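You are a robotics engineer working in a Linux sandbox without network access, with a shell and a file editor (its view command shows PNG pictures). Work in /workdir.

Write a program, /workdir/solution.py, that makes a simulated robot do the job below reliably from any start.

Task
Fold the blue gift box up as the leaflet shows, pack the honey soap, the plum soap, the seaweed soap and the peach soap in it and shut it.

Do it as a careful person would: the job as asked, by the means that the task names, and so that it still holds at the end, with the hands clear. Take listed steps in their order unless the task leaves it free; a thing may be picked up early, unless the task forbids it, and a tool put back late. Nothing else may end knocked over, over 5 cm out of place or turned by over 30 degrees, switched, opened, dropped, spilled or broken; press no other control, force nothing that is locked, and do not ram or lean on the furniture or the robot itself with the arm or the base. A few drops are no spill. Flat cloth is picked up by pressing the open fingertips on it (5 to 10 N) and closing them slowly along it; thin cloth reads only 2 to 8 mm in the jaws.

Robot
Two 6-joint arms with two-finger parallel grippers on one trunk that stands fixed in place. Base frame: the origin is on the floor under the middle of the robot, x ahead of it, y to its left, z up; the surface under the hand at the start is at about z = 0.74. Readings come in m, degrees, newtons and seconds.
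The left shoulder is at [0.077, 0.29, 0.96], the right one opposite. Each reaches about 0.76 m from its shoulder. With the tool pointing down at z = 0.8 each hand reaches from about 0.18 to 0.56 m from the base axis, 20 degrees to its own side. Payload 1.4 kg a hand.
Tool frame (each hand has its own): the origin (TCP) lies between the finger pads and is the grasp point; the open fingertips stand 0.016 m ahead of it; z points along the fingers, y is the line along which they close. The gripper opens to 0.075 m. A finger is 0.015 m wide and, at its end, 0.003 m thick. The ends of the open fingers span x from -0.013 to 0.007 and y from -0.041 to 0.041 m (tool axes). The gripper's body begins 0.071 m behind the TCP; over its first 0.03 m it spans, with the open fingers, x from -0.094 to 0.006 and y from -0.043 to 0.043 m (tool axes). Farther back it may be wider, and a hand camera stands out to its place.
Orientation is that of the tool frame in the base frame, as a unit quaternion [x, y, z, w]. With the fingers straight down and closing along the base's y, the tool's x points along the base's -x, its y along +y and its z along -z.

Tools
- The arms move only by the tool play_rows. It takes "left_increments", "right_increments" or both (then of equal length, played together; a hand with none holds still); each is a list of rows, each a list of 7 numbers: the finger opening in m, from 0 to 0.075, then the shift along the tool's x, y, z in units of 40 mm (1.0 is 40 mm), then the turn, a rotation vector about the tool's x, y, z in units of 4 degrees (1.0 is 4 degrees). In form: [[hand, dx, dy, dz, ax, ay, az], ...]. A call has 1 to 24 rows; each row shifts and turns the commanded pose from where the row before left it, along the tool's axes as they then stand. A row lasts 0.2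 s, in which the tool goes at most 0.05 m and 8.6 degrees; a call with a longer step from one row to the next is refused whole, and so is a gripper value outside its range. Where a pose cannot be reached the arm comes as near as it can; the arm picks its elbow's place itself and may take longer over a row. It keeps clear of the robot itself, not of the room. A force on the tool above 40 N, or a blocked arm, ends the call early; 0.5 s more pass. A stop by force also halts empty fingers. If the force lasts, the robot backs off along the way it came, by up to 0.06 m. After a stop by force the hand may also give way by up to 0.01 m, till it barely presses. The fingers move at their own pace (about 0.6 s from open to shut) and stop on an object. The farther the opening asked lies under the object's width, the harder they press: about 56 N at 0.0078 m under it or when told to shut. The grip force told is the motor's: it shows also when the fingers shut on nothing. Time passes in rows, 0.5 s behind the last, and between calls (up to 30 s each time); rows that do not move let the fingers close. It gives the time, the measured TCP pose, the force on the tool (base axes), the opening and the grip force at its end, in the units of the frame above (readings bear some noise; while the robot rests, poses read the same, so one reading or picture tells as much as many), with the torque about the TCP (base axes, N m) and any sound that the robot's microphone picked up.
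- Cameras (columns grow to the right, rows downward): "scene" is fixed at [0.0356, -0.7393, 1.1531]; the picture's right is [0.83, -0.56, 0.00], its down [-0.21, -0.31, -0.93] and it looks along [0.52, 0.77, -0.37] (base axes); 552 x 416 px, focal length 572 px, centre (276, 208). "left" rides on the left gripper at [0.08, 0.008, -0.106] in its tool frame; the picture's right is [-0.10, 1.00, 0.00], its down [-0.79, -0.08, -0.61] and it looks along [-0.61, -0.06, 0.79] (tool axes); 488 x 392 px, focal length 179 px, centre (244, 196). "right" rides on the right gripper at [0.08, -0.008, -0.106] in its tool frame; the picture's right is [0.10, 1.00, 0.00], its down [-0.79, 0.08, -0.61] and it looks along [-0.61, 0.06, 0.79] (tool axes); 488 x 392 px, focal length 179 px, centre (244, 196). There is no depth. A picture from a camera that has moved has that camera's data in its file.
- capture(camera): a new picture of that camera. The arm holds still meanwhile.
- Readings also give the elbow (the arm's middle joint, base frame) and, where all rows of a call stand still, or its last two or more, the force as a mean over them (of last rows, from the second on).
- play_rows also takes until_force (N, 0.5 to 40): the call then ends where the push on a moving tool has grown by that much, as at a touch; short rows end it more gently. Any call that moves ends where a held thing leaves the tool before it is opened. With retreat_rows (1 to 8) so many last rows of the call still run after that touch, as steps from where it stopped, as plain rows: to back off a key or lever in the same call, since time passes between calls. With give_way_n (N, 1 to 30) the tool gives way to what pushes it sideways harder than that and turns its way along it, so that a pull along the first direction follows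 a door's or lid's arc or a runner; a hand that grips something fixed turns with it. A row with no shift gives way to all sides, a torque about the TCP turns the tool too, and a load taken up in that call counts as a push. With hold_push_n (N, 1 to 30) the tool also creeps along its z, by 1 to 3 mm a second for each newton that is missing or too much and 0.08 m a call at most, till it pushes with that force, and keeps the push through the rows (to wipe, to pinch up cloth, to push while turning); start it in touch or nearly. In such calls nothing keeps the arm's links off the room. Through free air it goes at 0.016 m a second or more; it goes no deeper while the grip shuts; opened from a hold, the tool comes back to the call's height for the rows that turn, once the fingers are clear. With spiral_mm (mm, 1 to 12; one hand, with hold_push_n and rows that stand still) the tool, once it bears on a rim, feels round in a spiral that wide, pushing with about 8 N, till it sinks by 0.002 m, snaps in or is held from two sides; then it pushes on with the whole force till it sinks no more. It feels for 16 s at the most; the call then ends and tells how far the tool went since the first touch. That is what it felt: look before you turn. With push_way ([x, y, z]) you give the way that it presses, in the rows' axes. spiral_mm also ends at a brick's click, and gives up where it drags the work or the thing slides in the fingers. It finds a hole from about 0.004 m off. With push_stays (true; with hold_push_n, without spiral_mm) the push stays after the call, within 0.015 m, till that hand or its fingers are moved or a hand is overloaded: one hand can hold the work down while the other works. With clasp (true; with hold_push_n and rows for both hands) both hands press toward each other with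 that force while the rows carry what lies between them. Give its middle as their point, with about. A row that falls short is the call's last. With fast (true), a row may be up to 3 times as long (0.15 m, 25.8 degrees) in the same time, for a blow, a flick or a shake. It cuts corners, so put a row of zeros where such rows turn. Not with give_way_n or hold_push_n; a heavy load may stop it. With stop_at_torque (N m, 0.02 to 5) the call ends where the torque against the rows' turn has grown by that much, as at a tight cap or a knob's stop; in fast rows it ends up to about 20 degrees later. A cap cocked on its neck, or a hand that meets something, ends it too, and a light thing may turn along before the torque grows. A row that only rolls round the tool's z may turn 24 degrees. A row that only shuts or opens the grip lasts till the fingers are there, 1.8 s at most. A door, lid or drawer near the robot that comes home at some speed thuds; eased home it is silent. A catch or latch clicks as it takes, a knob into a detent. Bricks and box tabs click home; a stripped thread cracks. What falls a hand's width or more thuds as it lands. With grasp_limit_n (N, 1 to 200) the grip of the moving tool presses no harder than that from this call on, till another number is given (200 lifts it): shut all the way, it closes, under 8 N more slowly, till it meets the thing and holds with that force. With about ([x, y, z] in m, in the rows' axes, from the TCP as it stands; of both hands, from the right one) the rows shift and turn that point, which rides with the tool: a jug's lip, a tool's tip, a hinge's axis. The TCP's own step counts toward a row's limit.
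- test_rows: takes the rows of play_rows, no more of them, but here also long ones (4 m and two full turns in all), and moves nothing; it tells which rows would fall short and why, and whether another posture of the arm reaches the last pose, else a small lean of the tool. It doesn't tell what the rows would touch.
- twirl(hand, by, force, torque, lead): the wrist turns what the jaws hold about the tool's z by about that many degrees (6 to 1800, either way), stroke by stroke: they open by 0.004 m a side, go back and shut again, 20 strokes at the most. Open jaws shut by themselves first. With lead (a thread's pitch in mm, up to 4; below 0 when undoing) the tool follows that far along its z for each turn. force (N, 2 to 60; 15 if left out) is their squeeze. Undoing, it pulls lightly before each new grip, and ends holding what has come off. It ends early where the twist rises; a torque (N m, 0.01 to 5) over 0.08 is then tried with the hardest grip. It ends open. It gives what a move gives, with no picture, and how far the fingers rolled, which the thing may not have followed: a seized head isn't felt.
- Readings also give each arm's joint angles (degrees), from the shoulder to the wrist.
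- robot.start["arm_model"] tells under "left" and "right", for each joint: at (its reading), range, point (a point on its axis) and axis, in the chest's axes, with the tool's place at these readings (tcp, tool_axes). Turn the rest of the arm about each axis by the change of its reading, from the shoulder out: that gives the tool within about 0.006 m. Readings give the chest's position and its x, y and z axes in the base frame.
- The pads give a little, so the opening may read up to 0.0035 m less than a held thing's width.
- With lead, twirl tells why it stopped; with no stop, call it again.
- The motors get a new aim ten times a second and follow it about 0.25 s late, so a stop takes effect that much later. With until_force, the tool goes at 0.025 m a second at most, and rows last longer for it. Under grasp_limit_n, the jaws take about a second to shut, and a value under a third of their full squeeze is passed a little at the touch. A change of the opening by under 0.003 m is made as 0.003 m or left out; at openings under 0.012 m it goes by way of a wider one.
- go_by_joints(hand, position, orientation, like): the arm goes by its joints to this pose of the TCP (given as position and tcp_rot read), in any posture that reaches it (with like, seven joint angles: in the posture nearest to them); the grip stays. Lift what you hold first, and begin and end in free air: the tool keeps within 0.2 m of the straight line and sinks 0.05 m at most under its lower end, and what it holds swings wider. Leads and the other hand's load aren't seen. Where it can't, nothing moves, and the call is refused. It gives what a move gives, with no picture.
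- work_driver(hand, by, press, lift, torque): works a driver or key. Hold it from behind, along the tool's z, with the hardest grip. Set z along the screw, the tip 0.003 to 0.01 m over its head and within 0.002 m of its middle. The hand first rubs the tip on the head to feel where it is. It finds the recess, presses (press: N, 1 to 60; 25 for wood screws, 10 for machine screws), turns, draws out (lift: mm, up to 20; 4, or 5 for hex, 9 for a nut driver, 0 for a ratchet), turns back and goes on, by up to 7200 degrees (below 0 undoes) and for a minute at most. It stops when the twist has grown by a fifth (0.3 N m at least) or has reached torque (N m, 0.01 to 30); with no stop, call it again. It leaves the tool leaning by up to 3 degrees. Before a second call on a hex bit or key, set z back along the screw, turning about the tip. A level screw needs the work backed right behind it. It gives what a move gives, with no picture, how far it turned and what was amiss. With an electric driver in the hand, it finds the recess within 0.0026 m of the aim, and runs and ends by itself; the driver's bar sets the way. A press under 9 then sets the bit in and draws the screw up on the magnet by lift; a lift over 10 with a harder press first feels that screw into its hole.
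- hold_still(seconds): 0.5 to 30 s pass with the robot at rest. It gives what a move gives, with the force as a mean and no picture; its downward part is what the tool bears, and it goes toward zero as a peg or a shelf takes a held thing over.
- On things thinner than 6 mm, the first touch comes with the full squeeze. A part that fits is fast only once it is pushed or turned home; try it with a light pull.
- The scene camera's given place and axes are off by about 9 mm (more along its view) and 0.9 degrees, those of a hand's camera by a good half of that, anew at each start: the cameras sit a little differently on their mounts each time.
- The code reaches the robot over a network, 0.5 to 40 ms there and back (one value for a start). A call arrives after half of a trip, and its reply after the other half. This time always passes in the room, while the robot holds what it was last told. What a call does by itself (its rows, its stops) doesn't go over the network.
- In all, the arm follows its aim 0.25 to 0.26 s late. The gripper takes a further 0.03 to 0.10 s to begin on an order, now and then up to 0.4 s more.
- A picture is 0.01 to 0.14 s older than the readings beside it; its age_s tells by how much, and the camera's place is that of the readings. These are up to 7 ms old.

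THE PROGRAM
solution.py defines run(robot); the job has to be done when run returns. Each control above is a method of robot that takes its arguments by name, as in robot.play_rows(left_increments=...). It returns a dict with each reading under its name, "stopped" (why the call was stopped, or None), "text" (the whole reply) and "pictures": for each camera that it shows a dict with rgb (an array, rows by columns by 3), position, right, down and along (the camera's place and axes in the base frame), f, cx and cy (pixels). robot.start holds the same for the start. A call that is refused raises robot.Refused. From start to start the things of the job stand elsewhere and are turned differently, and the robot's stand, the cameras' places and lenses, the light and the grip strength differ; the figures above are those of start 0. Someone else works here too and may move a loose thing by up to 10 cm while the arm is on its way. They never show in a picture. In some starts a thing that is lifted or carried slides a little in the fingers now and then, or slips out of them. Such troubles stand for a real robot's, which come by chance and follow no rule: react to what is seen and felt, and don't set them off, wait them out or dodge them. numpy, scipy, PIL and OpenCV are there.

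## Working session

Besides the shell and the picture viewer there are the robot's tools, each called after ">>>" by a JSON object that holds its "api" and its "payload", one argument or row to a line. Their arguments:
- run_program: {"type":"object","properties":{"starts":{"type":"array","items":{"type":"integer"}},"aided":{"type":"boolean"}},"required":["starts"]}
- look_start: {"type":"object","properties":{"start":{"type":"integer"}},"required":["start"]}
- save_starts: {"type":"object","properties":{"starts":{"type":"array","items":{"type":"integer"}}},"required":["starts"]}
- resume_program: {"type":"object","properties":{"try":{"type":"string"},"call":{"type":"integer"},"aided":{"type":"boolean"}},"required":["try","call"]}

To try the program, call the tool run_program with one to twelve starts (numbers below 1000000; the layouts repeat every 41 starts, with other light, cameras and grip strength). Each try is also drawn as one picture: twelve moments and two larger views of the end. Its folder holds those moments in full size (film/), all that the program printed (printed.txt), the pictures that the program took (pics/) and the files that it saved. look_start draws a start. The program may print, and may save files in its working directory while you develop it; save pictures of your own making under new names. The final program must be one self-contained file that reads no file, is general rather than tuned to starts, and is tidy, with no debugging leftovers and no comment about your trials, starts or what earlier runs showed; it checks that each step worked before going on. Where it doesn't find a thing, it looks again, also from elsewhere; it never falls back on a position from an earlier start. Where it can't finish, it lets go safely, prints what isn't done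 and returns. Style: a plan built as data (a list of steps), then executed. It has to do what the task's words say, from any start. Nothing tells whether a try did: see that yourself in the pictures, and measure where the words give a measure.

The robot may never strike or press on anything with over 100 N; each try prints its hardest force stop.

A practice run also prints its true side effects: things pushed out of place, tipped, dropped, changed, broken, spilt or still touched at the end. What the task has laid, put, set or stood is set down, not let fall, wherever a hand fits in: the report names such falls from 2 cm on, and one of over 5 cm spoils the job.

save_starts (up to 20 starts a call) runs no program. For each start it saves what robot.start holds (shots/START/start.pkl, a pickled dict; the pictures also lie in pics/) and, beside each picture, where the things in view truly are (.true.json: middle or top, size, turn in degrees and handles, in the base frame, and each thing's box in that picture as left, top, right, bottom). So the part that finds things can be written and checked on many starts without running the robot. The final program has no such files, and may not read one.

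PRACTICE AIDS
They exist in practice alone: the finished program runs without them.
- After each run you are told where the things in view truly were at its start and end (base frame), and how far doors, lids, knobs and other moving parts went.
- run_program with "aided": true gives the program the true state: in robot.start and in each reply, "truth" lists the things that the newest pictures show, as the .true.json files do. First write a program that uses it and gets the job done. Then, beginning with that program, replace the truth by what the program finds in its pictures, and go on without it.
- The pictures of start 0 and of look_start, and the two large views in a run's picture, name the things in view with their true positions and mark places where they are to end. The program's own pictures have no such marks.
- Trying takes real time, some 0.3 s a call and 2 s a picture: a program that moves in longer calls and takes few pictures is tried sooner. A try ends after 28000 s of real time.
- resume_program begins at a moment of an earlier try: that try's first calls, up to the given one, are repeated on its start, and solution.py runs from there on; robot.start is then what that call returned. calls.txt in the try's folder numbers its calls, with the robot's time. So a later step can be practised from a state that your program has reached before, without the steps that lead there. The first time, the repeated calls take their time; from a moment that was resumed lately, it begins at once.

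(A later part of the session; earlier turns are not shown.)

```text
truly, at the end (base frame, m): blue gift box left wall top middle [0.387, 0.087, 0.81], turned to 86.5 degrees (shut 90.0, open 0.0); blue gift box right wall top middle [0.378, -0.101, 0.81], turned to 93.3 degrees (shut 90.0, open 0.0); blue gift box left outer wall middle [0.387, 0.089, 0.78], turned to 89.6 degrees (shut 90.0, open 0.0); blue gift box left lid wing middle [0.387, 0.081, 0.785], turned to 89.5 degrees (shut 90.0, open 0.0); blue gift box left inner wall middle [0.387, 0.084, 0.781], turned to 92.8 degrees (shut 90.0, open 0.0); blue gift box right outer wall middle [0.378, -0.103, 0.78], turned to 89.6 degrees (shut 90.0, open 0.0); blue gift box right lid wing middle [0.378, -0.095, 0.785], turned to 89.0 degrees (shut 90.0, open 0.0); blue gift box right inner wall middle [0.378, -0.098, 0.78], turned to 86.0 degrees (shut 90.0, open 0.0); blue gift box lid middle [0.383, -0.007, 0.808], turned to 91.5 degrees (shut 90.0, open 0.0); blue gift box back wall middle [0.438, -0.01, 0.78], turned to 90.7 degrees (shut 90.0, open 0.0); blue gift box tuck flap middle [0.329, -0.005, 0.779], turned to 88.0 degrees (shut 90.0, open 0.0); blue gift box front wall middle [0.326, -0.004, 0.78], turned to 89.3 degrees (shut 90.0, open 0.0); gift box work board middle [0.528, -0.01, 0.744], turned -90.0 degrees
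truly, parts that move: blue gift box left inner wall turns from 90 (shut) to 0 (open) degrees: -0 at the start, -0 to 136.1 on the way, 92.8 at the end; blue gift box left wall top turns from 90 (shut) to 0 (open) degrees: -0 at the start, -0.3 to 87.8 on the way, 86.5 at the end; blue gift box left lid wing turns from 90 (shut) to 0 (open) degrees: 0 at the start, 0 to 172 on the way, 89.5 at the end; blue gift box left outer wall turns from 90 (shut) to 0 (open) degrees: 0 at the start, 0 to 90.5 on the way, 89.6 at the end; blue gift box tuck flap turns from 90 (shut) to 0 (open) degrees: 0 at the start, -1.3 to 117.4 on the way, 88 at the end; blue gift box left front ear turns from 90 (shut) to 0 (open) degrees: -0 at the start, -78.5 to 172 on the way, 89.5 at the end; blue gift box left back ear turns from 90 (shut) to 0 (open) degrees: 0 at the start, -0.8 to 172 on the way, 89.5 at the end; blue gift box lid turns from 90 (shut) to 0 (open) degrees: 0 at the start, -22.2 to 91.5 on the way, 91.5 at the end
The box is folded, packed and shut.

start 5254: the program ran to its end; ended at 898 s after 609 calls; force stops 0; side effects: none; picture: runs/122_start5254/film.png
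truly, at the start (base frame, m): blue gift box middle [0.542, 0.102, 0.75], turned 91.0 degrees; honey soap middle [0.372, 0.481, 0.758], turned -152.0 degrees; blue gift box inside top [0.538, 0.102, 0.751], turned 91.0 degrees; plum soap middle [0.366, -0.282, 0.758], turned 74.0 degrees; seaweed soap middle [0.569, 0.394, 0.758], turned 0.0 degrees; peach soap middle [0.511, -0.234, 0.758], turned -65.0 degrees; blue gift box left lid wing middle [0.371, -0.011, 0.75], turned to 0.0 degrees (shut 90.0, open 0.0); blue gift box tuck flap middle [0.289, 0.098, 0.75], turned to 0.0 degrees (shut 90.0, open 0.0); blue gift box lid middle [0.371, 0.099, 0.75], turned to 0.0 degrees (shut 90.0, open 0.0); blue gift box right lid wing middle [0.368, 0.209, 0.75], turned to 0.0 degrees (shut 90.0, open 0.0); blue gift box left back ear middle [0.459, -0.017, 0.75], turned to 0.0 degrees (shut 90.0, open 0.0); blue gift box right back ear middle [0.456, 0.219, 0.75], turned to 0.0 degrees (shut 90.0, open 0.0); blue gift box back wall middle [0.456, 0.101, 0.75], turned to -0.0 degrees (shut 90.0, open 0.0); gift box work board middle [0.478, 0.09, 0.744], turned -90.0 degrees; blue gift box left outer wall middle [0.544, -0.024, 0.75], turned to 0.0 degrees (shut 90.0, open 0.0); blue gift box left wall top middle [0.545, -0.056, 0.75], turned to -0.0 degrees (shut 90.0, open 0.0)
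truly, at the end (base frame, m): blue gift box right wall top middle [0.378, -0.097, 0.81], turned to 89.4 degrees (shut 90.0, open 0.0); blue gift box left wall top middle [0.382, 0.091, 0.81], turned to 86.3 degrees (shut 90.0, open 0.0); blue gift box left outer wall middle [0.383, 0.093, 0.78], turned to 89.6 degrees (shut 90.0, open 0.0); blue gift box right outer wall middle [0.378, -0.099, 0.78], turned to 89.6 degrees (shut 90.0, open 0.0); blue gift box right lid wing middle [0.378, -0.091, 0.785], turned to 89.5 degrees (shut 90.0, open 0.0); blue gift box left lid wing middle [0.382, 0.084, 0.785], turned to 90.4 degrees (shut 90.0, open 0.0); blue gift box left inner wall middle [0.382, 0.088, 0.781], turned to 93.0 degrees (shut 90.0, open 0.0); blue gift box right inner wall middle [0.378, -0.094, 0.781], turned to 89.9 degrees (shut 90.0, open 0.0); gift box work board middle [0.478, 0.09, 0.744], turned -90.0 degrees; blue gift box lid middle [0.381, -0.003, 0.808], turned to 91.5 degrees (shut 90.0, open 0.0); blue gift box tuck flap middle [0.326, -0.002, 0.779], turned to 88.0 degrees (shut 90.0, open 0.0); blue gift box front wall middle [0.324, -0.002, 0.78], turned to 89.4 degrees (shut 90.0, open 0.0)
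truly, parts that move: blue gift box left lid wing turns from 90 (shut) to 0 (open) degrees: 0 at the start, 0 to 172 on the way, 90.4 at the end; blue gift box tuck flap turns from 90 (shut) to 0 (open) degrees: 0 at the start, -1.3 to 113.5 on the way, 88 at the end; blue gift box lid turns from 90 (shut) to 0 (open) degrees: 0 at the start, -16.9 to 91.5 on the way, 91.5 at the end; blue gift box right lid wing turns from 90 (shut) to 0 (open) degrees: 0 at the start, -66 to 172 on the way, 89.5 at the end; blue gift box left back ear turns from 90 (shut) to 0 (open) degrees: 0 at the start, -1.7 to 171.1 on the way, 89.5 at the end; blue gift box right back ear turns from 90 (shut) to 0 (open) degrees: 0 at the start, -1.7 to 172 on the way, 89.5 at the end; blue gift box back wall turns from 90 (shut) to 0 (open) degrees: -0 at the start, -0.2 to 138.5 on the way, 90.7 at the end; blue gift box left outer wall turns from 90 (shut) to 0 (open) degrees: 0 at the start, 0 to 90.5 on the way, 89.6 at the end
The box is folded, packed and shut.

start 5292: the program ran to its end; ended at 833 s after 556 calls; force stops 0; side effects: none; picture: runs/122_start5292/film.png
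truly, at the start (base frame, m): blue gift box middle [0.497, 0.105, 0.75], turned 138.0 degrees; honey soap middle [0.555, 0.445, 0.758], turned -54.0 degrees; blue gift box inside top [0.494, 0.102, 0.751], turned 138.0 degrees; plum soap middle [0.405, -0.303, 0.758], turned 145.0 degrees; seaweed soap middle [0.363, 0.346, 0.758], turned 154.0 degrees; peach soap middle [0.565, -0.228, 0.758], turned -94.0 degrees; blue gift box right inner wall middle [0.355, 0.232, 0.75], turned to -0.0 degrees (shut 90.0, open 0.0); blue gift box right wall top middle [0.379, 0.211, 0.75], turned to -0.0 degrees (shut 90.0, open 0.0); blue gift box right outer wall middle [0.403, 0.189, 0.75], turned to 0.0 degrees (shut 90.0, open 0.0); blue gift box right back ear middle [0.353, 0.121, 0.75], turned to 0.0 degrees (shut 90.0, open 0.0); blue gift box right front ear middle [0.465, 0.247, 0.75], turned to -0.0 degrees (shut 90.0, open 0.0); blue gift box right lid wing middle [0.3, 0.05, 0.75], turned to 0.0 degrees (shut 90.0, open 0.0); blue gift box tuck flap middle [0.329, -0.083, 0.75], turned to 0.0 degrees (shut 90.0, open 0.0); gift box work board middle [0.478, 0.09, 0.744], turned -90.0 degrees; blue gift box back wall middle [0.44, 0.041, 0.75], turned to -0.0 degrees (shut 90.0, open 0.0); blue gift box lid middle [0.383, -0.022, 0.75], turned to 0.0 degrees (shut 90.0, open 0.0)
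truly, at the end (base frame, m): blue gift box left wall top middle [0.388, 0.1, 0.81], turned to 90.3 degrees (shut 90.0, open 0.0); blue gift box right wall top middle [0.378, -0.087, 0.81], turned to 89.5 degrees (shut 90.0, open 0.0); blue gift box left outer wall middle [0.388, 0.103, 0.78], turned to 89.6 degrees (shut 90.0, open 0.0); blue gift box right outer wall middle [0.378, -0.089, 0.78], turned to 89.6 degrees (shut 90.0, open 0.0); blue gift box left lid wing middle [0.388, 0.094, 0.785], turned to 89.3 degrees (shut 90.0, open 0.0); blue gift box left inner wall middle [0.388, 0.097, 0.78], turned to 89.0 degrees (shut 90.0, open 0.0); blue gift box right lid wing middle [0.378, -0.081, 0.785], turned to 89.0 degrees (shut 90.0, open 0.0); blue gift box right inner wall middle [0.378, -0.084, 0.781], turned to 89.8 degrees (shut 90.0, open 0.0); gift box work board middle [0.478, 0.09, 0.744], turned -90.0 degrees; blue gift box lid middle [0.383, 0.007, 0.808], turned to 91.5 degrees (shut 90.0, open 0.0); blue gift box back wall middle [0.438, 0.004, 0.78], turned to 90.7 degrees (shut 90.0, open 0.0); blue gift box tuck flap middle [0.329, 0.01, 0.779], turned to 88.0 degrees (shut 90.0, open 0.0); blue gift box front wall middle [0.327, 0.01, 0.78], turned to 89.3 degrees (shut 90.0, open 0.0); gift box leaflet middle [0.839, 0.186, 0.873], turned -92.0 degrees
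truly, parts that move: blue gift box right inner wall turns from 90 (shut) to 0 (open) degrees: -0 at the start, -0 to 130.3 on the way, 89.8 at the end; blue gift box right wall top turns from 90 (shut) to 0 (open) degrees: -0 at the start, -0.3 to 90.7 on the way, 89.5 at the end; blue gift box right outer wall turns from 90 (shut) to 0 (open) degrees: 0 at the start, 0 to 90.5 on the way, 89.6 at the end; blue gift box right back ear turns from 90 (shut) to 0 (open) degrees: 0 at the start, -2.6 to 172 on the way, 89.5 at the end; blue gift box right front ear turns from 90 (shut) to 0 (open) degrees: -0 at the start, -78.8 to 172 on the way, 89.5 at the end; blue gift box right lid wing turns from 90 (shut) to 0 (open) degrees: 0 at the start, -65.5 to 172 on the way, 89 at the end; blue gift box tuck flap turns from 90 (shut) to 0 (open) degrees: 0 at the start, -1.3 to 115.6 on the way, 88 at the end; blue gift box back wall turns from 90 (shut) to 0 (open) degrees: -0 at the start, -0.2 to 139.2 on the way, 90.7 at the end
The box is folded, packed and shut.

start 5340: the program ran to its end; ended at 768 s after 508 calls; force stops 0; side effects: none; picture: runs/122_start5340/film.png
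truly, at the start (base frame, m): blue gift box middle [0.395, 0.091, 0.75], turned -90.0 degrees; honey soap middle [0.573, 0.324, 0.758], turned -68.0 degrees; blue gift box inside top [0.399, 0.091, 0.751], turned -90.0 degrees; plum soap middle [0.344, -0.265, 0.758], turned 87.0 degrees; seaweed soap middle [0.332, 0.361, 0.758], turned -112.0 degrees; peach soap middle [0.285, -0.159, 0.758], turned -90.0 degrees; blue gift box right front ear middle [0.311, -0.027, 0.75], turned to -0.0 degrees (shut 90.0, open 0.0); blue gift box left inner wall middle [0.396, 0.282, 0.75], turned to -0.0 degrees (shut 90.0, open 0.0); blue gift box left wall top middle [0.396, 0.25, 0.75], turned to -0.0 degrees (shut 90.0, open 0.0); blue gift box left front ear middle [0.311, 0.21, 0.75], turned to -0.0 degrees (shut 90.0, open 0.0); blue gift box left outer wall middle [0.395, 0.217, 0.75], turned to 0.0 degrees (shut 90.0, open 0.0); blue gift box right wall top middle [0.395, -0.067, 0.75], turned to -0.0 degrees (shut 90.0, open 0.0); blue gift box right outer wall middle [0.395, -0.035, 0.75], turned to 0.0 degrees (shut 90.0, open 0.0); blue gift box right inner wall middle [0.395, -0.099, 0.75], turned to -0.0 degrees (shut 90.0, open 0.0); blue gift box left back ear middle [0.48, 0.21, 0.75], turned to 0.0 degrees (shut 90.0, open 0.0); blue gift box front wall middle [0.31, 0.092, 0.75], turned to 0.0 degrees (shut 90.0, open 0.0)
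truly, at the end (base frame, m): blue gift box left wall top middle [0.395, 0.098, 0.81], turned to 88.6 degrees (shut 90.0, open 0.0); blue gift box right wall top middle [0.387, -0.089, 0.81], turned to 94.4 degrees (shut 90.0, open 0.0); blue gift box left outer wall middle [0.396, 0.1, 0.78], turned to 89.6 degrees (shut 90.0, open 0.0); blue gift box left lid wing middle [0.395, 0.092, 0.785], turned to 89.0 degrees (shut 90.0, open 0.0); blue gift box left inner wall middle [0.395, 0.095, 0.781], turned to 90.7 degrees (shut 90.0, open 0.0); blue gift box right outer wall middle [0.387, -0.091, 0.78], turned to 89.6 degrees (shut 90.0, open 0.0); blue gift box right lid wing middle [0.387, -0.083, 0.785], turned to 89.0 degrees (shut 90.0, open 0.0); blue gift box right inner wall middle [0.387, -0.086, 0.78], turned to 84.9 degrees (shut 90.0, open 0.0); gift box work board middle [0.48, 0.091, 0.744], turned -90.0 degrees; blue gift box lid middle [0.391, 0.004, 0.808], turned to 91.2 degrees (shut 90.0, open 0.0); blue gift box tuck flap middle [0.337, 0.007, 0.779], turned to 88.4 degrees (shut 90.0, open 0.0); blue gift box front wall middle [0.335, 0.007, 0.78], turned to 89.3 degrees (shut 90.0, open 0.0); gift box leaflet middle [0.83, 0.055, 0.873], turned -92.0 degrees
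truly, parts that move: blue gift box right front ear turns from 90 (shut) to 0 (open) degrees: -0 at the start, -77.4 to 172 on the way, 89.5 at the end; blue gift box left inner wall turns from 90 (shut) to 0 (open) degrees: -0 at the start, -0 to 139.6 on the way, 90.7 at the end; blue gift box left wall top turns from 90 (shut) to 0 (open) degrees: -0 at the start, -0.2 to 89.2 on the way, 88.6 at the end; blue gift box left front ear turns from 90 (shut) to 0 (open) degrees: -0 at the start, -77.4 to 172 on the way, 89.5 at the end; blue gift box left outer wall turns from 90 (shut) to 0 (open) degrees: 0 at the start, 0 to 90.5 on the way, 89.6 at the end; blue gift box right wall top turns from 90 (shut) to 0 (open) degrees: -0 at the start, -0.4 to 96 on the way, 94.4 at the end; blue gift box right outer wall turns from 90 (shut) to 0 (open) degrees: 0 at the start, 0 to 90.5 on the way, 89.6 at the end; blue gift box right inner wall turns from 90 (shut) to 0 (open) degrees: -0 at the start, -0 to 129.3 on the way, 84.9 at the end
The box is folded, packed and shut.

start 5391: the program ran to its end; ended at 781 s after 515 calls; force stops 0; side effects: none; picture: runs/122_start5391/film.png
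truly, at the start (base frame, m): blue gift box middle [0.344, -0.01, 0.75], turned -90.0 degrees; honey soap middle [0.517, 0.261, 0.758], turned -45.0 degrees; blue gift box inside top [0.348, -0.01, 0.751], turned -90.0 degrees; plum soap middle [0.345, -0.397, 0.758], turned 32.0 degrees; seaweed soap middle [0.438, 0.378, 0.758], turned 14.0 degrees; peach soap middle [0.464, -0.374, 0.758], turned 101.0 degrees; blue gift box right inner wall middle [0.344, -0.2, 0.75], turned to -0.0 degrees (shut 90.0, open 0.0); blue gift box right wall top middle [0.344, -0.168, 0.75], turned to -0.0 degrees (shut 90.0, open 0.0); blue gift box right outer wall middle [0.344, -0.136, 0.75], turned to 0.0 degrees (shut 90.0, open 0.0); blue gift box right front ear middle [0.26, -0.128, 0.75], turned to -0.0 degrees (shut 90.0, open 0.0); blue gift box right back ear middle [0.428, -0.128, 0.75], turned to 0.0 degrees (shut 90.0, open 0.0); blue gift box left front ear middle [0.26, 0.108, 0.75], turned to -0.0 degrees (shut 90.0, open 0.0); blue gift box left outer wall middle [0.344, 0.116, 0.75], turned to 0.0 degrees (shut 90.0, open 0.0); blue gift box right lid wing middle [0.516, -0.12, 0.75], turned to 0.0 degrees (shut 90.0, open 0.0); blue gift box left wall top middle [0.344, 0.148, 0.75], turned to -0.0 degrees (shut 90.0, open 0.0); blue gift box front wall middle [0.258, -0.01, 0.75], turned to 0.0 degrees (shut 90.0, open 0.0)
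truly, at the end (base frame, m): blue gift box right wall top middle [0.379, -0.102, 0.81], turned to 93.2 degrees (shut 90.0, open 0.0); blue gift box left wall top middle [0.386, 0.086, 0.81], turned to 85.8 degrees (shut 90.0, open 0.0); blue gift box right outer wall middle [0.379, -0.104, 0.78], turned to 89.6 degrees (shut 90.0, open 0.0); blue gift box right lid wing middle [0.379, -0.096, 0.785], turned to 89.0 degrees (shut 90.0, open 0.0); blue gift box left outer wall middle [0.387, 0.088, 0.78], turned to 89.6 degrees (shut 90.0, open 0.0); blue gift box right inner wall middle [0.379, -0.099, 0.78], turned to 86.1 degrees (shut 90.0, open 0.0); blue gift box left lid wing middle [0.386, 0.08, 0.785], turned to 89.2 degrees (shut 90.0, open 0.0); blue gift box left inner wall middle [0.386, 0.083, 0.781], turned to 93.5 degrees (shut 90.0, open 0.0); blue gift box lid middle [0.383, -0.008, 0.808], turned to 91.4 degrees (shut 90.0, open 0.0); blue gift box tuck flap middle [0.329, -0.006, 0.779], turned to 88.2 degrees (shut 90.0, open 0.0); blue gift box front wall middle [0.327, -0.006, 0.78], turned to 89.4 degrees (shut 90.0, open 0.0); gift box work board middle [0.428, -0.01, 0.744], turned -90.0 degrees; gift box leaflet middle [0.785, 0.005, 0.873], turned -88.0 degrees
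truly, parts that move: blue gift box right inner wall turns from 90 (shut) to 0 (open) degrees: -0 at the start, -0 to 130.6 on the way, 86.1 at the end; blue gift box right wall top turns from 90 (shut) to 0 (open) degrees: -0 at the start, -0.3 to 95.3 on the way, 93.2 at the end; blue gift box right outer wall turns from 90 (shut) to 0 (open) degrees: 0 at the start, 0 to 90.5 on the way, 89.6 at the end; blue gift box right front ear turns from 90 (shut) to 0 (open) degrees: -0 at the start, -77.8 to 172 on the way, 89.5 at the end; blue gift box right back ear turns from 90 (shut) to 0 (open) degrees: 0 at the start, -3.6 to 172 on the way, 89.5 at the end; blue gift box left front ear turns from 90 (shut) to 0 (open) degrees: -0 at the start, -77.8 to 172 on the way, 89.5 at the end; blue gift box left outer wall turns from 90 (shut) to 0 (open) degrees: 0 at the start, 0 to 90.5 on the way, 89.6 at the end; blue gift box right lid wing turns from 90 (shut) to 0 (open) degrees: 0 at the start, -67.5 to 172 on the way, 89 at the end
The box is folded, packed and shut.

start 5426: the program ran to its end; ended at 805 s after 544 calls; force stops 1, the hardest at 40 N; side effects: none; picture: runs/122_start5426/film.png
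truly, at the start (base frame, m): blue gift box middle [0.464, -0.066, 0.75], turned 51.0 degrees; honey soap middle [0.351, 0.384, 0.758], turned 30.0 degrees; blue gift box inside top [0.461, -0.063, 0.751], turned 51.0 degrees; plum soap middle [0.471, -0.295, 0.758], turned 81.0 degrees; seaweed soap middle [0.514, 0.209, 0.758], turned 110.0 degrees; peach soap middle [0.26, -0.347, 0.758], turned -91.0 degrees; blue gift box tuck flap middle [0.267, 0.092, 0.75], turned to 0.0 degrees (shut 90.0, open 0.0); blue gift box lid middle [0.331, 0.041, 0.75], turned to 0.0 degrees (shut 90.0, open 0.0); blue gift box left lid wing middle [0.261, -0.044, 0.75], turned to 0.0 degrees (shut 90.0, open 0.0); blue gift box left back ear middle [0.324, -0.105, 0.75], turned to 0.0 degrees (shut 90.0, open 0.0); blue gift box left wall top middle [0.365, -0.189, 0.75], turned to -0.0 degrees (shut 90.0, open 0.0); blue gift box left inner wall middle [0.345, -0.214, 0.75], turned to -0.0 degrees (shut 90.0, open 0.0); blue gift box left outer wall middle [0.385, -0.164, 0.75], turned to 0.0 degrees (shut 90.0, open 0.0); blue gift box right lid wing middle [0.398, 0.128, 0.75], turned to 0.0 degrees (shut 90.0, open 0.0); blue gift box back wall middle [0.397, -0.012, 0.75], turned to -0.0 degrees (shut 90.0, open 0.0); gift box work board middle [0.428, -0.01, 0.744], turned -90.0 degrees
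truly, at the end (base frame, m): blue gift box right wall top middle [0.384, -0.089, 0.81], turned to 91.2 degrees (shut 90.0, open 0.0); blue gift box left wall top middle [0.369, 0.098, 0.81], turned to 94.7 degrees (shut 90.0, open 0.0); blue gift box right outer wall middle [0.384, -0.091, 0.78], turned to 89.6 degrees (shut 90.0, open 0.0); blue gift box left outer wall middle [0.369, 0.1, 0.78], turned to 89.6 degrees (shut 90.0, open 0.0); blue gift box right lid wing middle [0.383, -0.083, 0.785], turned to 89.7 degrees (shut 90.0, open 0.0); blue gift box left lid wing middle [0.37, 0.092, 0.785], turned to 89.0 degrees (shut 90.0, open 0.0); blue gift box right inner wall middle [0.384, -0.086, 0.78], turned to 88.1 degrees (shut 90.0, open 0.0); blue gift box left inner wall middle [0.37, 0.095, 0.78], turned to 84.6 degrees (shut 90.0, open 0.0); blue gift box lid middle [0.377, 0.004, 0.808], turned to 91.5 degrees (shut 90.0, open 0.0); gift box work board middle [0.428, -0.01, 0.744], turned -90.0 degrees; blue gift box tuck flap middle [0.323, 0.0, 0.779], turned to 88.1 degrees (shut 90.0, open 0.0); blue gift box front wall middle [0.321, 0.0, 0.78], turned to 89.4 degrees (shut 90.0, open 0.0); gift box leaflet middle [0.789, 0.024, 0.873], turned -95.0 degrees
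truly, parts that move: blue gift box tuck flap turns from 90 (shut) to 0 (open) degrees: 0 at the start, -1.3 to 121.5 on the way, 88.1 at the end; blue gift box lid turns from 90 (shut) to 0 (open) degrees: 0 at the start, -13.1 to 91.5 on the way, 91.5 at the end; blue gift box left lid wing turns from 90 (shut) to 0 (open) degrees: 0 at the start, -1.2 to 172 on the way, 89 at the end; blue gift box left back ear turns from 90 (shut) to 0 (open) degrees: 0 at the start, 0 to 166 on the way, 89.5 at the end; blue gift box left wall top turns from 90 (shut) to 0 (open) degrees: -0 at the start, -0.3 to 96 on the way, 94.7 at the end; blue gift box left inner wall turns from 90 (shut) to 0 (open) degrees: -0 at the start, -0 to 132.2 on the way, 84.6 at the end; blue gift box left outer wall turns from 90 (shut) to 0 (open) degrees: 0 at the start, 0 to 90.4 on the way, 89.6 at the end; blue gift box right lid wing turns from 90 (shut) to 0 (open) degrees: 0 at the start, -74.2 to 172 on the way, 89.7 at the end
The box is folded, packed and shut.

start 5493: the program ran to its end; ended at 791 s after 522 calls; force stops 1, the hardest at 40 N; side effects: none; picture: runs/122_start5493/film.png
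truly, at the start (base frame, m): blue gift box middle [0.344, 0.04, 0.75], turned -90.0 degrees; honey soap middle [0.501, 0.302, 0.758], turned 4.0 degrees; blue gift box inside top [0.348, 0.04, 0.751], turned -90.0 degrees; plum soap middle [0.45, -0.193, 0.758], turned -75.0 degrees; seaweed soap middle [0.433, 0.264, 0.758], turned -86.0 degrees; peach soap middle [0.504, -0.317, 0.758], turned -93.0 degrees; blue gift box left wall top middle [0.344, 0.198, 0.75], turned to -0.0 degrees (shut 90.0, open 0.0); blue gift box left outer wall middle [0.344, 0.166, 0.75], turned to 0.0 degrees (shut 90.0, open 0.0); blue gift box right inner wall middle [0.344, -0.15, 0.75], turned to -0.0 degrees (shut 90.0, open 0.0); blue gift box left inner wall middle [0.344, 0.23, 0.75], turned to -0.0 degrees (shut 90.0, open 0.0); blue gift box right wall top middle [0.344, -0.118, 0.75], turned to -0.0 degrees (shut 90.0, open 0.0); blue gift box right outer wall middle [0.344, -0.086, 0.75], turned to 0.0 degrees (shut 90.0, open 0.0); blue gift box right front ear middle [0.26, -0.078, 0.75], turned to -0.0 degrees (shut 90.0, open 0.0); blue gift box left back ear middle [0.428, 0.158, 0.75], turned to 0.0 degrees (shut 90.0, open 0.0); blue gift box left front ear middle [0.26, 0.158, 0.75], turned to -0.0 degrees (shut 90.0, open 0.0); blue gift box right back ear middle [0.428, -0.078, 0.75], turned to 0.0 degrees (shut 90.0, open 0.0)
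truly, at the end (base frame, m): blue gift box left wall top middle [0.391, 0.099, 0.81], turned to 87.0 degrees (shut 90.0, open 0.0); blue gift box right wall top middle [0.392, -0.089, 0.81], turned to 89.4 degrees (shut 90.0, open 0.0); blue gift box left outer wall middle [0.391, 0.101, 0.78], turned to 89.6 degrees (shut 90.0, open 0.0); blue gift box left lid wing middle [0.39, 0.093, 0.785], turned to 89.2 degrees (shut 90.0, open 0.0); blue gift box left inner wall middle [0.391, 0.096, 0.781], turned to 92.3 degrees (shut 90.0, open 0.0); blue gift box right outer wall middle [0.392, -0.091, 0.78], turned to 89.6 degrees (shut 90.0, open 0.0); blue gift box right lid wing middle [0.391, -0.083, 0.785], turned to 89.0 degrees (shut 90.0, open 0.0); blue gift box right inner wall middle [0.392, -0.086, 0.781], turned to 89.9 degrees (shut 90.0, open 0.0); blue gift box lid middle [0.392, 0.005, 0.808], turned to 91.5 degrees (shut 90.0, open 0.0); gift box work board middle [0.428, 0.04, 0.744], turned -90.0 degrees; blue gift box tuck flap middle [0.337, 0.005, 0.779], turned to 88.0 degrees (shut 90.0, open 0.0); blue gift box front wall middle [0.335, 0.005, 0.78], turned to 89.3 degrees (shut 90.0, open 0.0); gift box leaflet middle [0.788, 0.096, 0.873], turned -93.0 degrees
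truly, parts that move: blue gift box left wall top turns from 90 (shut) to 0 (open) degrees: -0 at the start, -0.4 to 88.2 on the way, 87 at the end; blue gift box left outer wall turns from 90 (shut) to 0 (open) degrees: 0 at the start, 0 to 90.5 on the way, 89.6 at the end; blue gift box right inner wall turns from 90 (shut) to 0 (open) degrees: -0 at the start, -0 to 128.5 on the way, 89.9 at the end; blue gift box left inner wall turns from 90 (shut) to 0 (open) degrees: -0 at the start, -0 to 128.5 on the way, 92.3 at the end; blue gift box right wall top turns from 90 (shut) to 0 (open) degrees: -0 at the start, -0.3 to 90.4 on the way, 89.4 at the end; blue gift box right outer wall turns from 90 (shut) to 0 (open) degrees: 0 at the start, 0 to 90.5 on the way, 89.6 at the end; blue gift box right front ear turns from 90 (shut) to 0 (open) degrees: -0 at the start, -77.6 to 172 on the way, 89.5 at the end; blue gift box left back ear turns from 90 (shut) to 0 (open) degrees: 0 at the start, -1.9 to 172 on the way, 89.5 at the end
The box is folded, packed and shut.
```

```bash
cd /workdir; ls runs | tail -15; ls runs/122_start5121; ls runs/122_start5121/pics | wc -l; cat runs/122_start5121/printed.txt; wc -l solution.py dev/*.py
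```

```text
119_start2554
120_start2218
121_start2890
122_start5034
122_start5078
122_start5121
122_start5163
122_start5190
122_start5224
122_start5254
122_start5292
122_start5340
122_start5391
122_start5426
122_start5493
calls.txt
film
film.png
pics
printed.txt
solution.py
322
Trying to lift the front wall, a move fell short.
Trying to pack the honey soap, the honey soap is not to be seen.
Trying to pack the honey soap, the box is not where it was expected.
Trying to pack the honey soap, the box is not where it was expected.
Trying to pack the honey soap, the box is not where it was expected.
Not done: pack the honey soap; pack the plum soap; pack the seaweed soap; pack the peach soap; leave room for the wings; fold the wings and the tuck, and shut the lid; press the lid home.
  1816 solution.py
    15 dev/a_cal.py
    18 dev/a_cal2.py
    23 dev/a_cal3.py
   283 dev/core.py
     9 dev/des.py
   120 dev/devtail.py
    93 dev/dry.py
    29 dev/e1.py
     6 dev/ed.py
  1746 dev/final_113.py
  1816 dev/final_122.py
    57 dev/fitcoll.py
    22 dev/floortest.py
    31 dev/gaps.py
    26 dev/glare.py
    32 dev/h0.py
    11 dev/hist.py
    34 dev/kin.py
    68 dev/lib0.py
   121 dev/lib1.py
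    27 dev/lidgap.py
    14 dev/mk.py
    48 dev/model.py
    37 dev/opt.py
     7 dev/reach.py
    20 dev/rect.py
     5 dev/rect2.py
    17 dev/relook.py
    34 dev/rowtest.py
    25 dev/sheet.py
    21 dev/soaptest.py
  1082 dev/steps.py
   504 dev/steps_v1.py
   842 dev/steps_v2.py
   972 dev/steps_v3.py
    14 dev/stress.py
    11 dev/t1.py
    32 dev/t2.py
    40 dev/t3.py
    26 dev/t4.py
    13 dev/t5.py
     8 dev/t6.py
    18 dev/top.py
    23 dev/v0.py
    75 dev/vis0.py
   403 dev/vision.py
    40 dev/vl.py
    22 dev/x_cal.py
    39 dev/x_drag.py
    22 dev/x_lid.py
    25 dev/x_pry.py
    17 dev/x_row.py
    12 dev/x_t.py
 10871 total
```

```bash
cd /workdir; grep -n "^def \|^class \|^[A-Z_]* = " dev/steps.py
```

```text
3:def lean(out=0, forward=0, yaw=0):
9:WORKPLACE = vec(0.385, 0, BOARD)
10:OPEN = 0.075
11:AJAR = 17
14:def sided(hand, origin, axes, p, R, grip=0.0, at=TIP, push=(0, 0, 0)):
20:def at_workplace(hand, p, R, grip=0.0):
24:class Job:
94:SURVEY = [((0.0, 0.15, 0.2), (10, 28, 0)), ((0.07, 0.12, 0.12), (25, 35, 45)), ((-0.01, 0.1, 0.1), (35, 10, 90)),
99:def survey(job):
123:SPOTS = [vec(x, y, CARD) for x, y in both_sides([(-0.086, 0), (-0.08, 0.114), (0, 0.126), (0.08, 0.114), (0.175, 0.112), (0.175, 0)])]
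126:def course(job, flat=True):
140:def slide(job, flat=True):
153:def drag(job, places):
188:BESIDE = [((0.08, 0.31, 0.17), (0, 30, 0)), ((0.02, 0.31, 0.17), (0, 17, 0)), ((-0.06, 0.29, 0.15), (0, -4, 0))]
189:ELSEWHERE = [((0.08, 0.43, 0.17), (0, 30, 0)), ((-0.03, 0.43, 0.17), (0, 5, 0)), ((0.0, 0.24, 0.19), (12, 30, 30)), ((-0.04, 0.06, 0.13), (10, 0, 75))]
192:def look_for_soaps(job, hand, places=BESIDE):
203:def soaps_in(views):
208:def needed_ground(job, flat):
219:def cell_of(p):
223:def make_room(job, hand):
235:def set_aside(job, hand, name, soaps, views, needed):
255:def draw_toward(job, hand, soap, spot):
265:ANY_SPIN = 0, 180, 90, 270
266:PAD = vec(-0.003, 0, 0.016)
267:FINGERS = np.array([(x, y, -0.014) for x in (-0.022, -0.006, 0.01) for y in (0, 0.009)])
270:def clearance(way, soaps):
278:def best_grip(job, hand, name, soaps, puts, spins=(0, 180)):
295:def pick(job, hand, name, soaps, views, puts, spins=(0, 180)):
320:def holds_soap(job, hand):
326:def set_down(job, hand, put, opening):
334:def press(job, hand, p, R, force=18, side=(0, 0)):
342:def back_off(job, hand, by=0.07, up=0.03):
348:def bear(job, hand, force):
352:def park(job, *hands):
358:def follow(job, hand, ways, most=0.015, **options):
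367:def sideways(job, hand, by):
371:def swing(job, hand, crease, inward, angle, radius, R, along=0.0, across=0.0, grip=0.0, at=TIP, normal=UP):
378:def stroke_edge(job, hand, crease, inward, radius, back, stages):
403:def pry(job, hand, flap, crease, radius):
418:def pry_side(job, hand):
428:def pry_wing(job):
437:def raise_back(job):
461:def hold_base(job):
468:def pinch_front(job):
497:def fold_back(job):
516:def fold_front(job):
540:def wall_axes(wall, angle):
546:def on_front(job, hand, angle, grip=0.0, back=0.0, force=0):
552:def hold_front(job, hand, force=8):
563:def release(job, hand):
571:EAR_LEANS = {'front': ((30, 90, 170), (32, 32, 30), (23, 10, -6), (90, 90, 90)),
575:def fold_ear(job, hand, wall):
608:def lid_hinge(wall):
612:def hold_ear(job, hand):
633:def flatten_wing(job, hand):
650:def roll_side(job, hand):
670:def on_ridge(job, hand, out, force, grip, gap=0.003, lift=0.0):
676:def meet_ridge(job, hand):
684:def seat_side(job, hand):
709:def straddle_side(job, hand):
715:def hold_side(job, hand):
720:def find_soap(job, name):
731:def in_box(job, soap):
735:def pack(job, name):
749:LOOSE = 0.064
752:def way_in(job, hand, grip=LOOSE):
758:def off_lid(job, way):
762:def stow(job, hand, name, put, goal):
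784:def lower(job, hand, put):
797:SOAP_TOPS = np.dstack(np.meshgrid(np.arange(-DEPTH, DEPTH, 0.001), np.arange(0, WIDTH, 0.0005), CARD + 0.018, indexing='ij'))
800:def row_end(job, hand):
814:def clear_side(job, hand):
832:def square_up(job):
846:def lid_axes(lid):
851:def on_tuck(job, hand, lid, tuck, grip=0.0, back=0.0, force=0):
859:def hold_tuck(job, hand):
874:def fold_wing(job, hand):
897:def off_tuck(job, hand, way):
903:def free_tuck(job, hand):
909:def fold_tuck(job, hand):
922:WEDGE = 0.041
925:def astride(job, hand, lid, tuck=115, grip=WEDGE, down=0.0, press=0.0):
933:def take_tuck(job, hand):
940:WEDGING = [(-1, 89, 0.049, 2.3), (1, 99, 0.045, 2.5), (6, 107, WEDGE, 2.5), (14, 111, WEDGE, 2.5, 0.2), (22, 113, WEDGE, 2.5, 0.7),
944:def wedge_lid(job, hand):
956:def on_lid(job, hand, lid=90, pitch=14, grip=0.06, press=0.0):
962:def press_home(job, hand, force):
969:def shut_lid(job, hand):
982:def check_lid(job, hand):
991:def let_go(job, hand):
1013:def review(job, *folds):
1021:def side_wall(hand):
1027:PLAN = [
1061:def carry_out(job, step):
1076:def run(robot):
```

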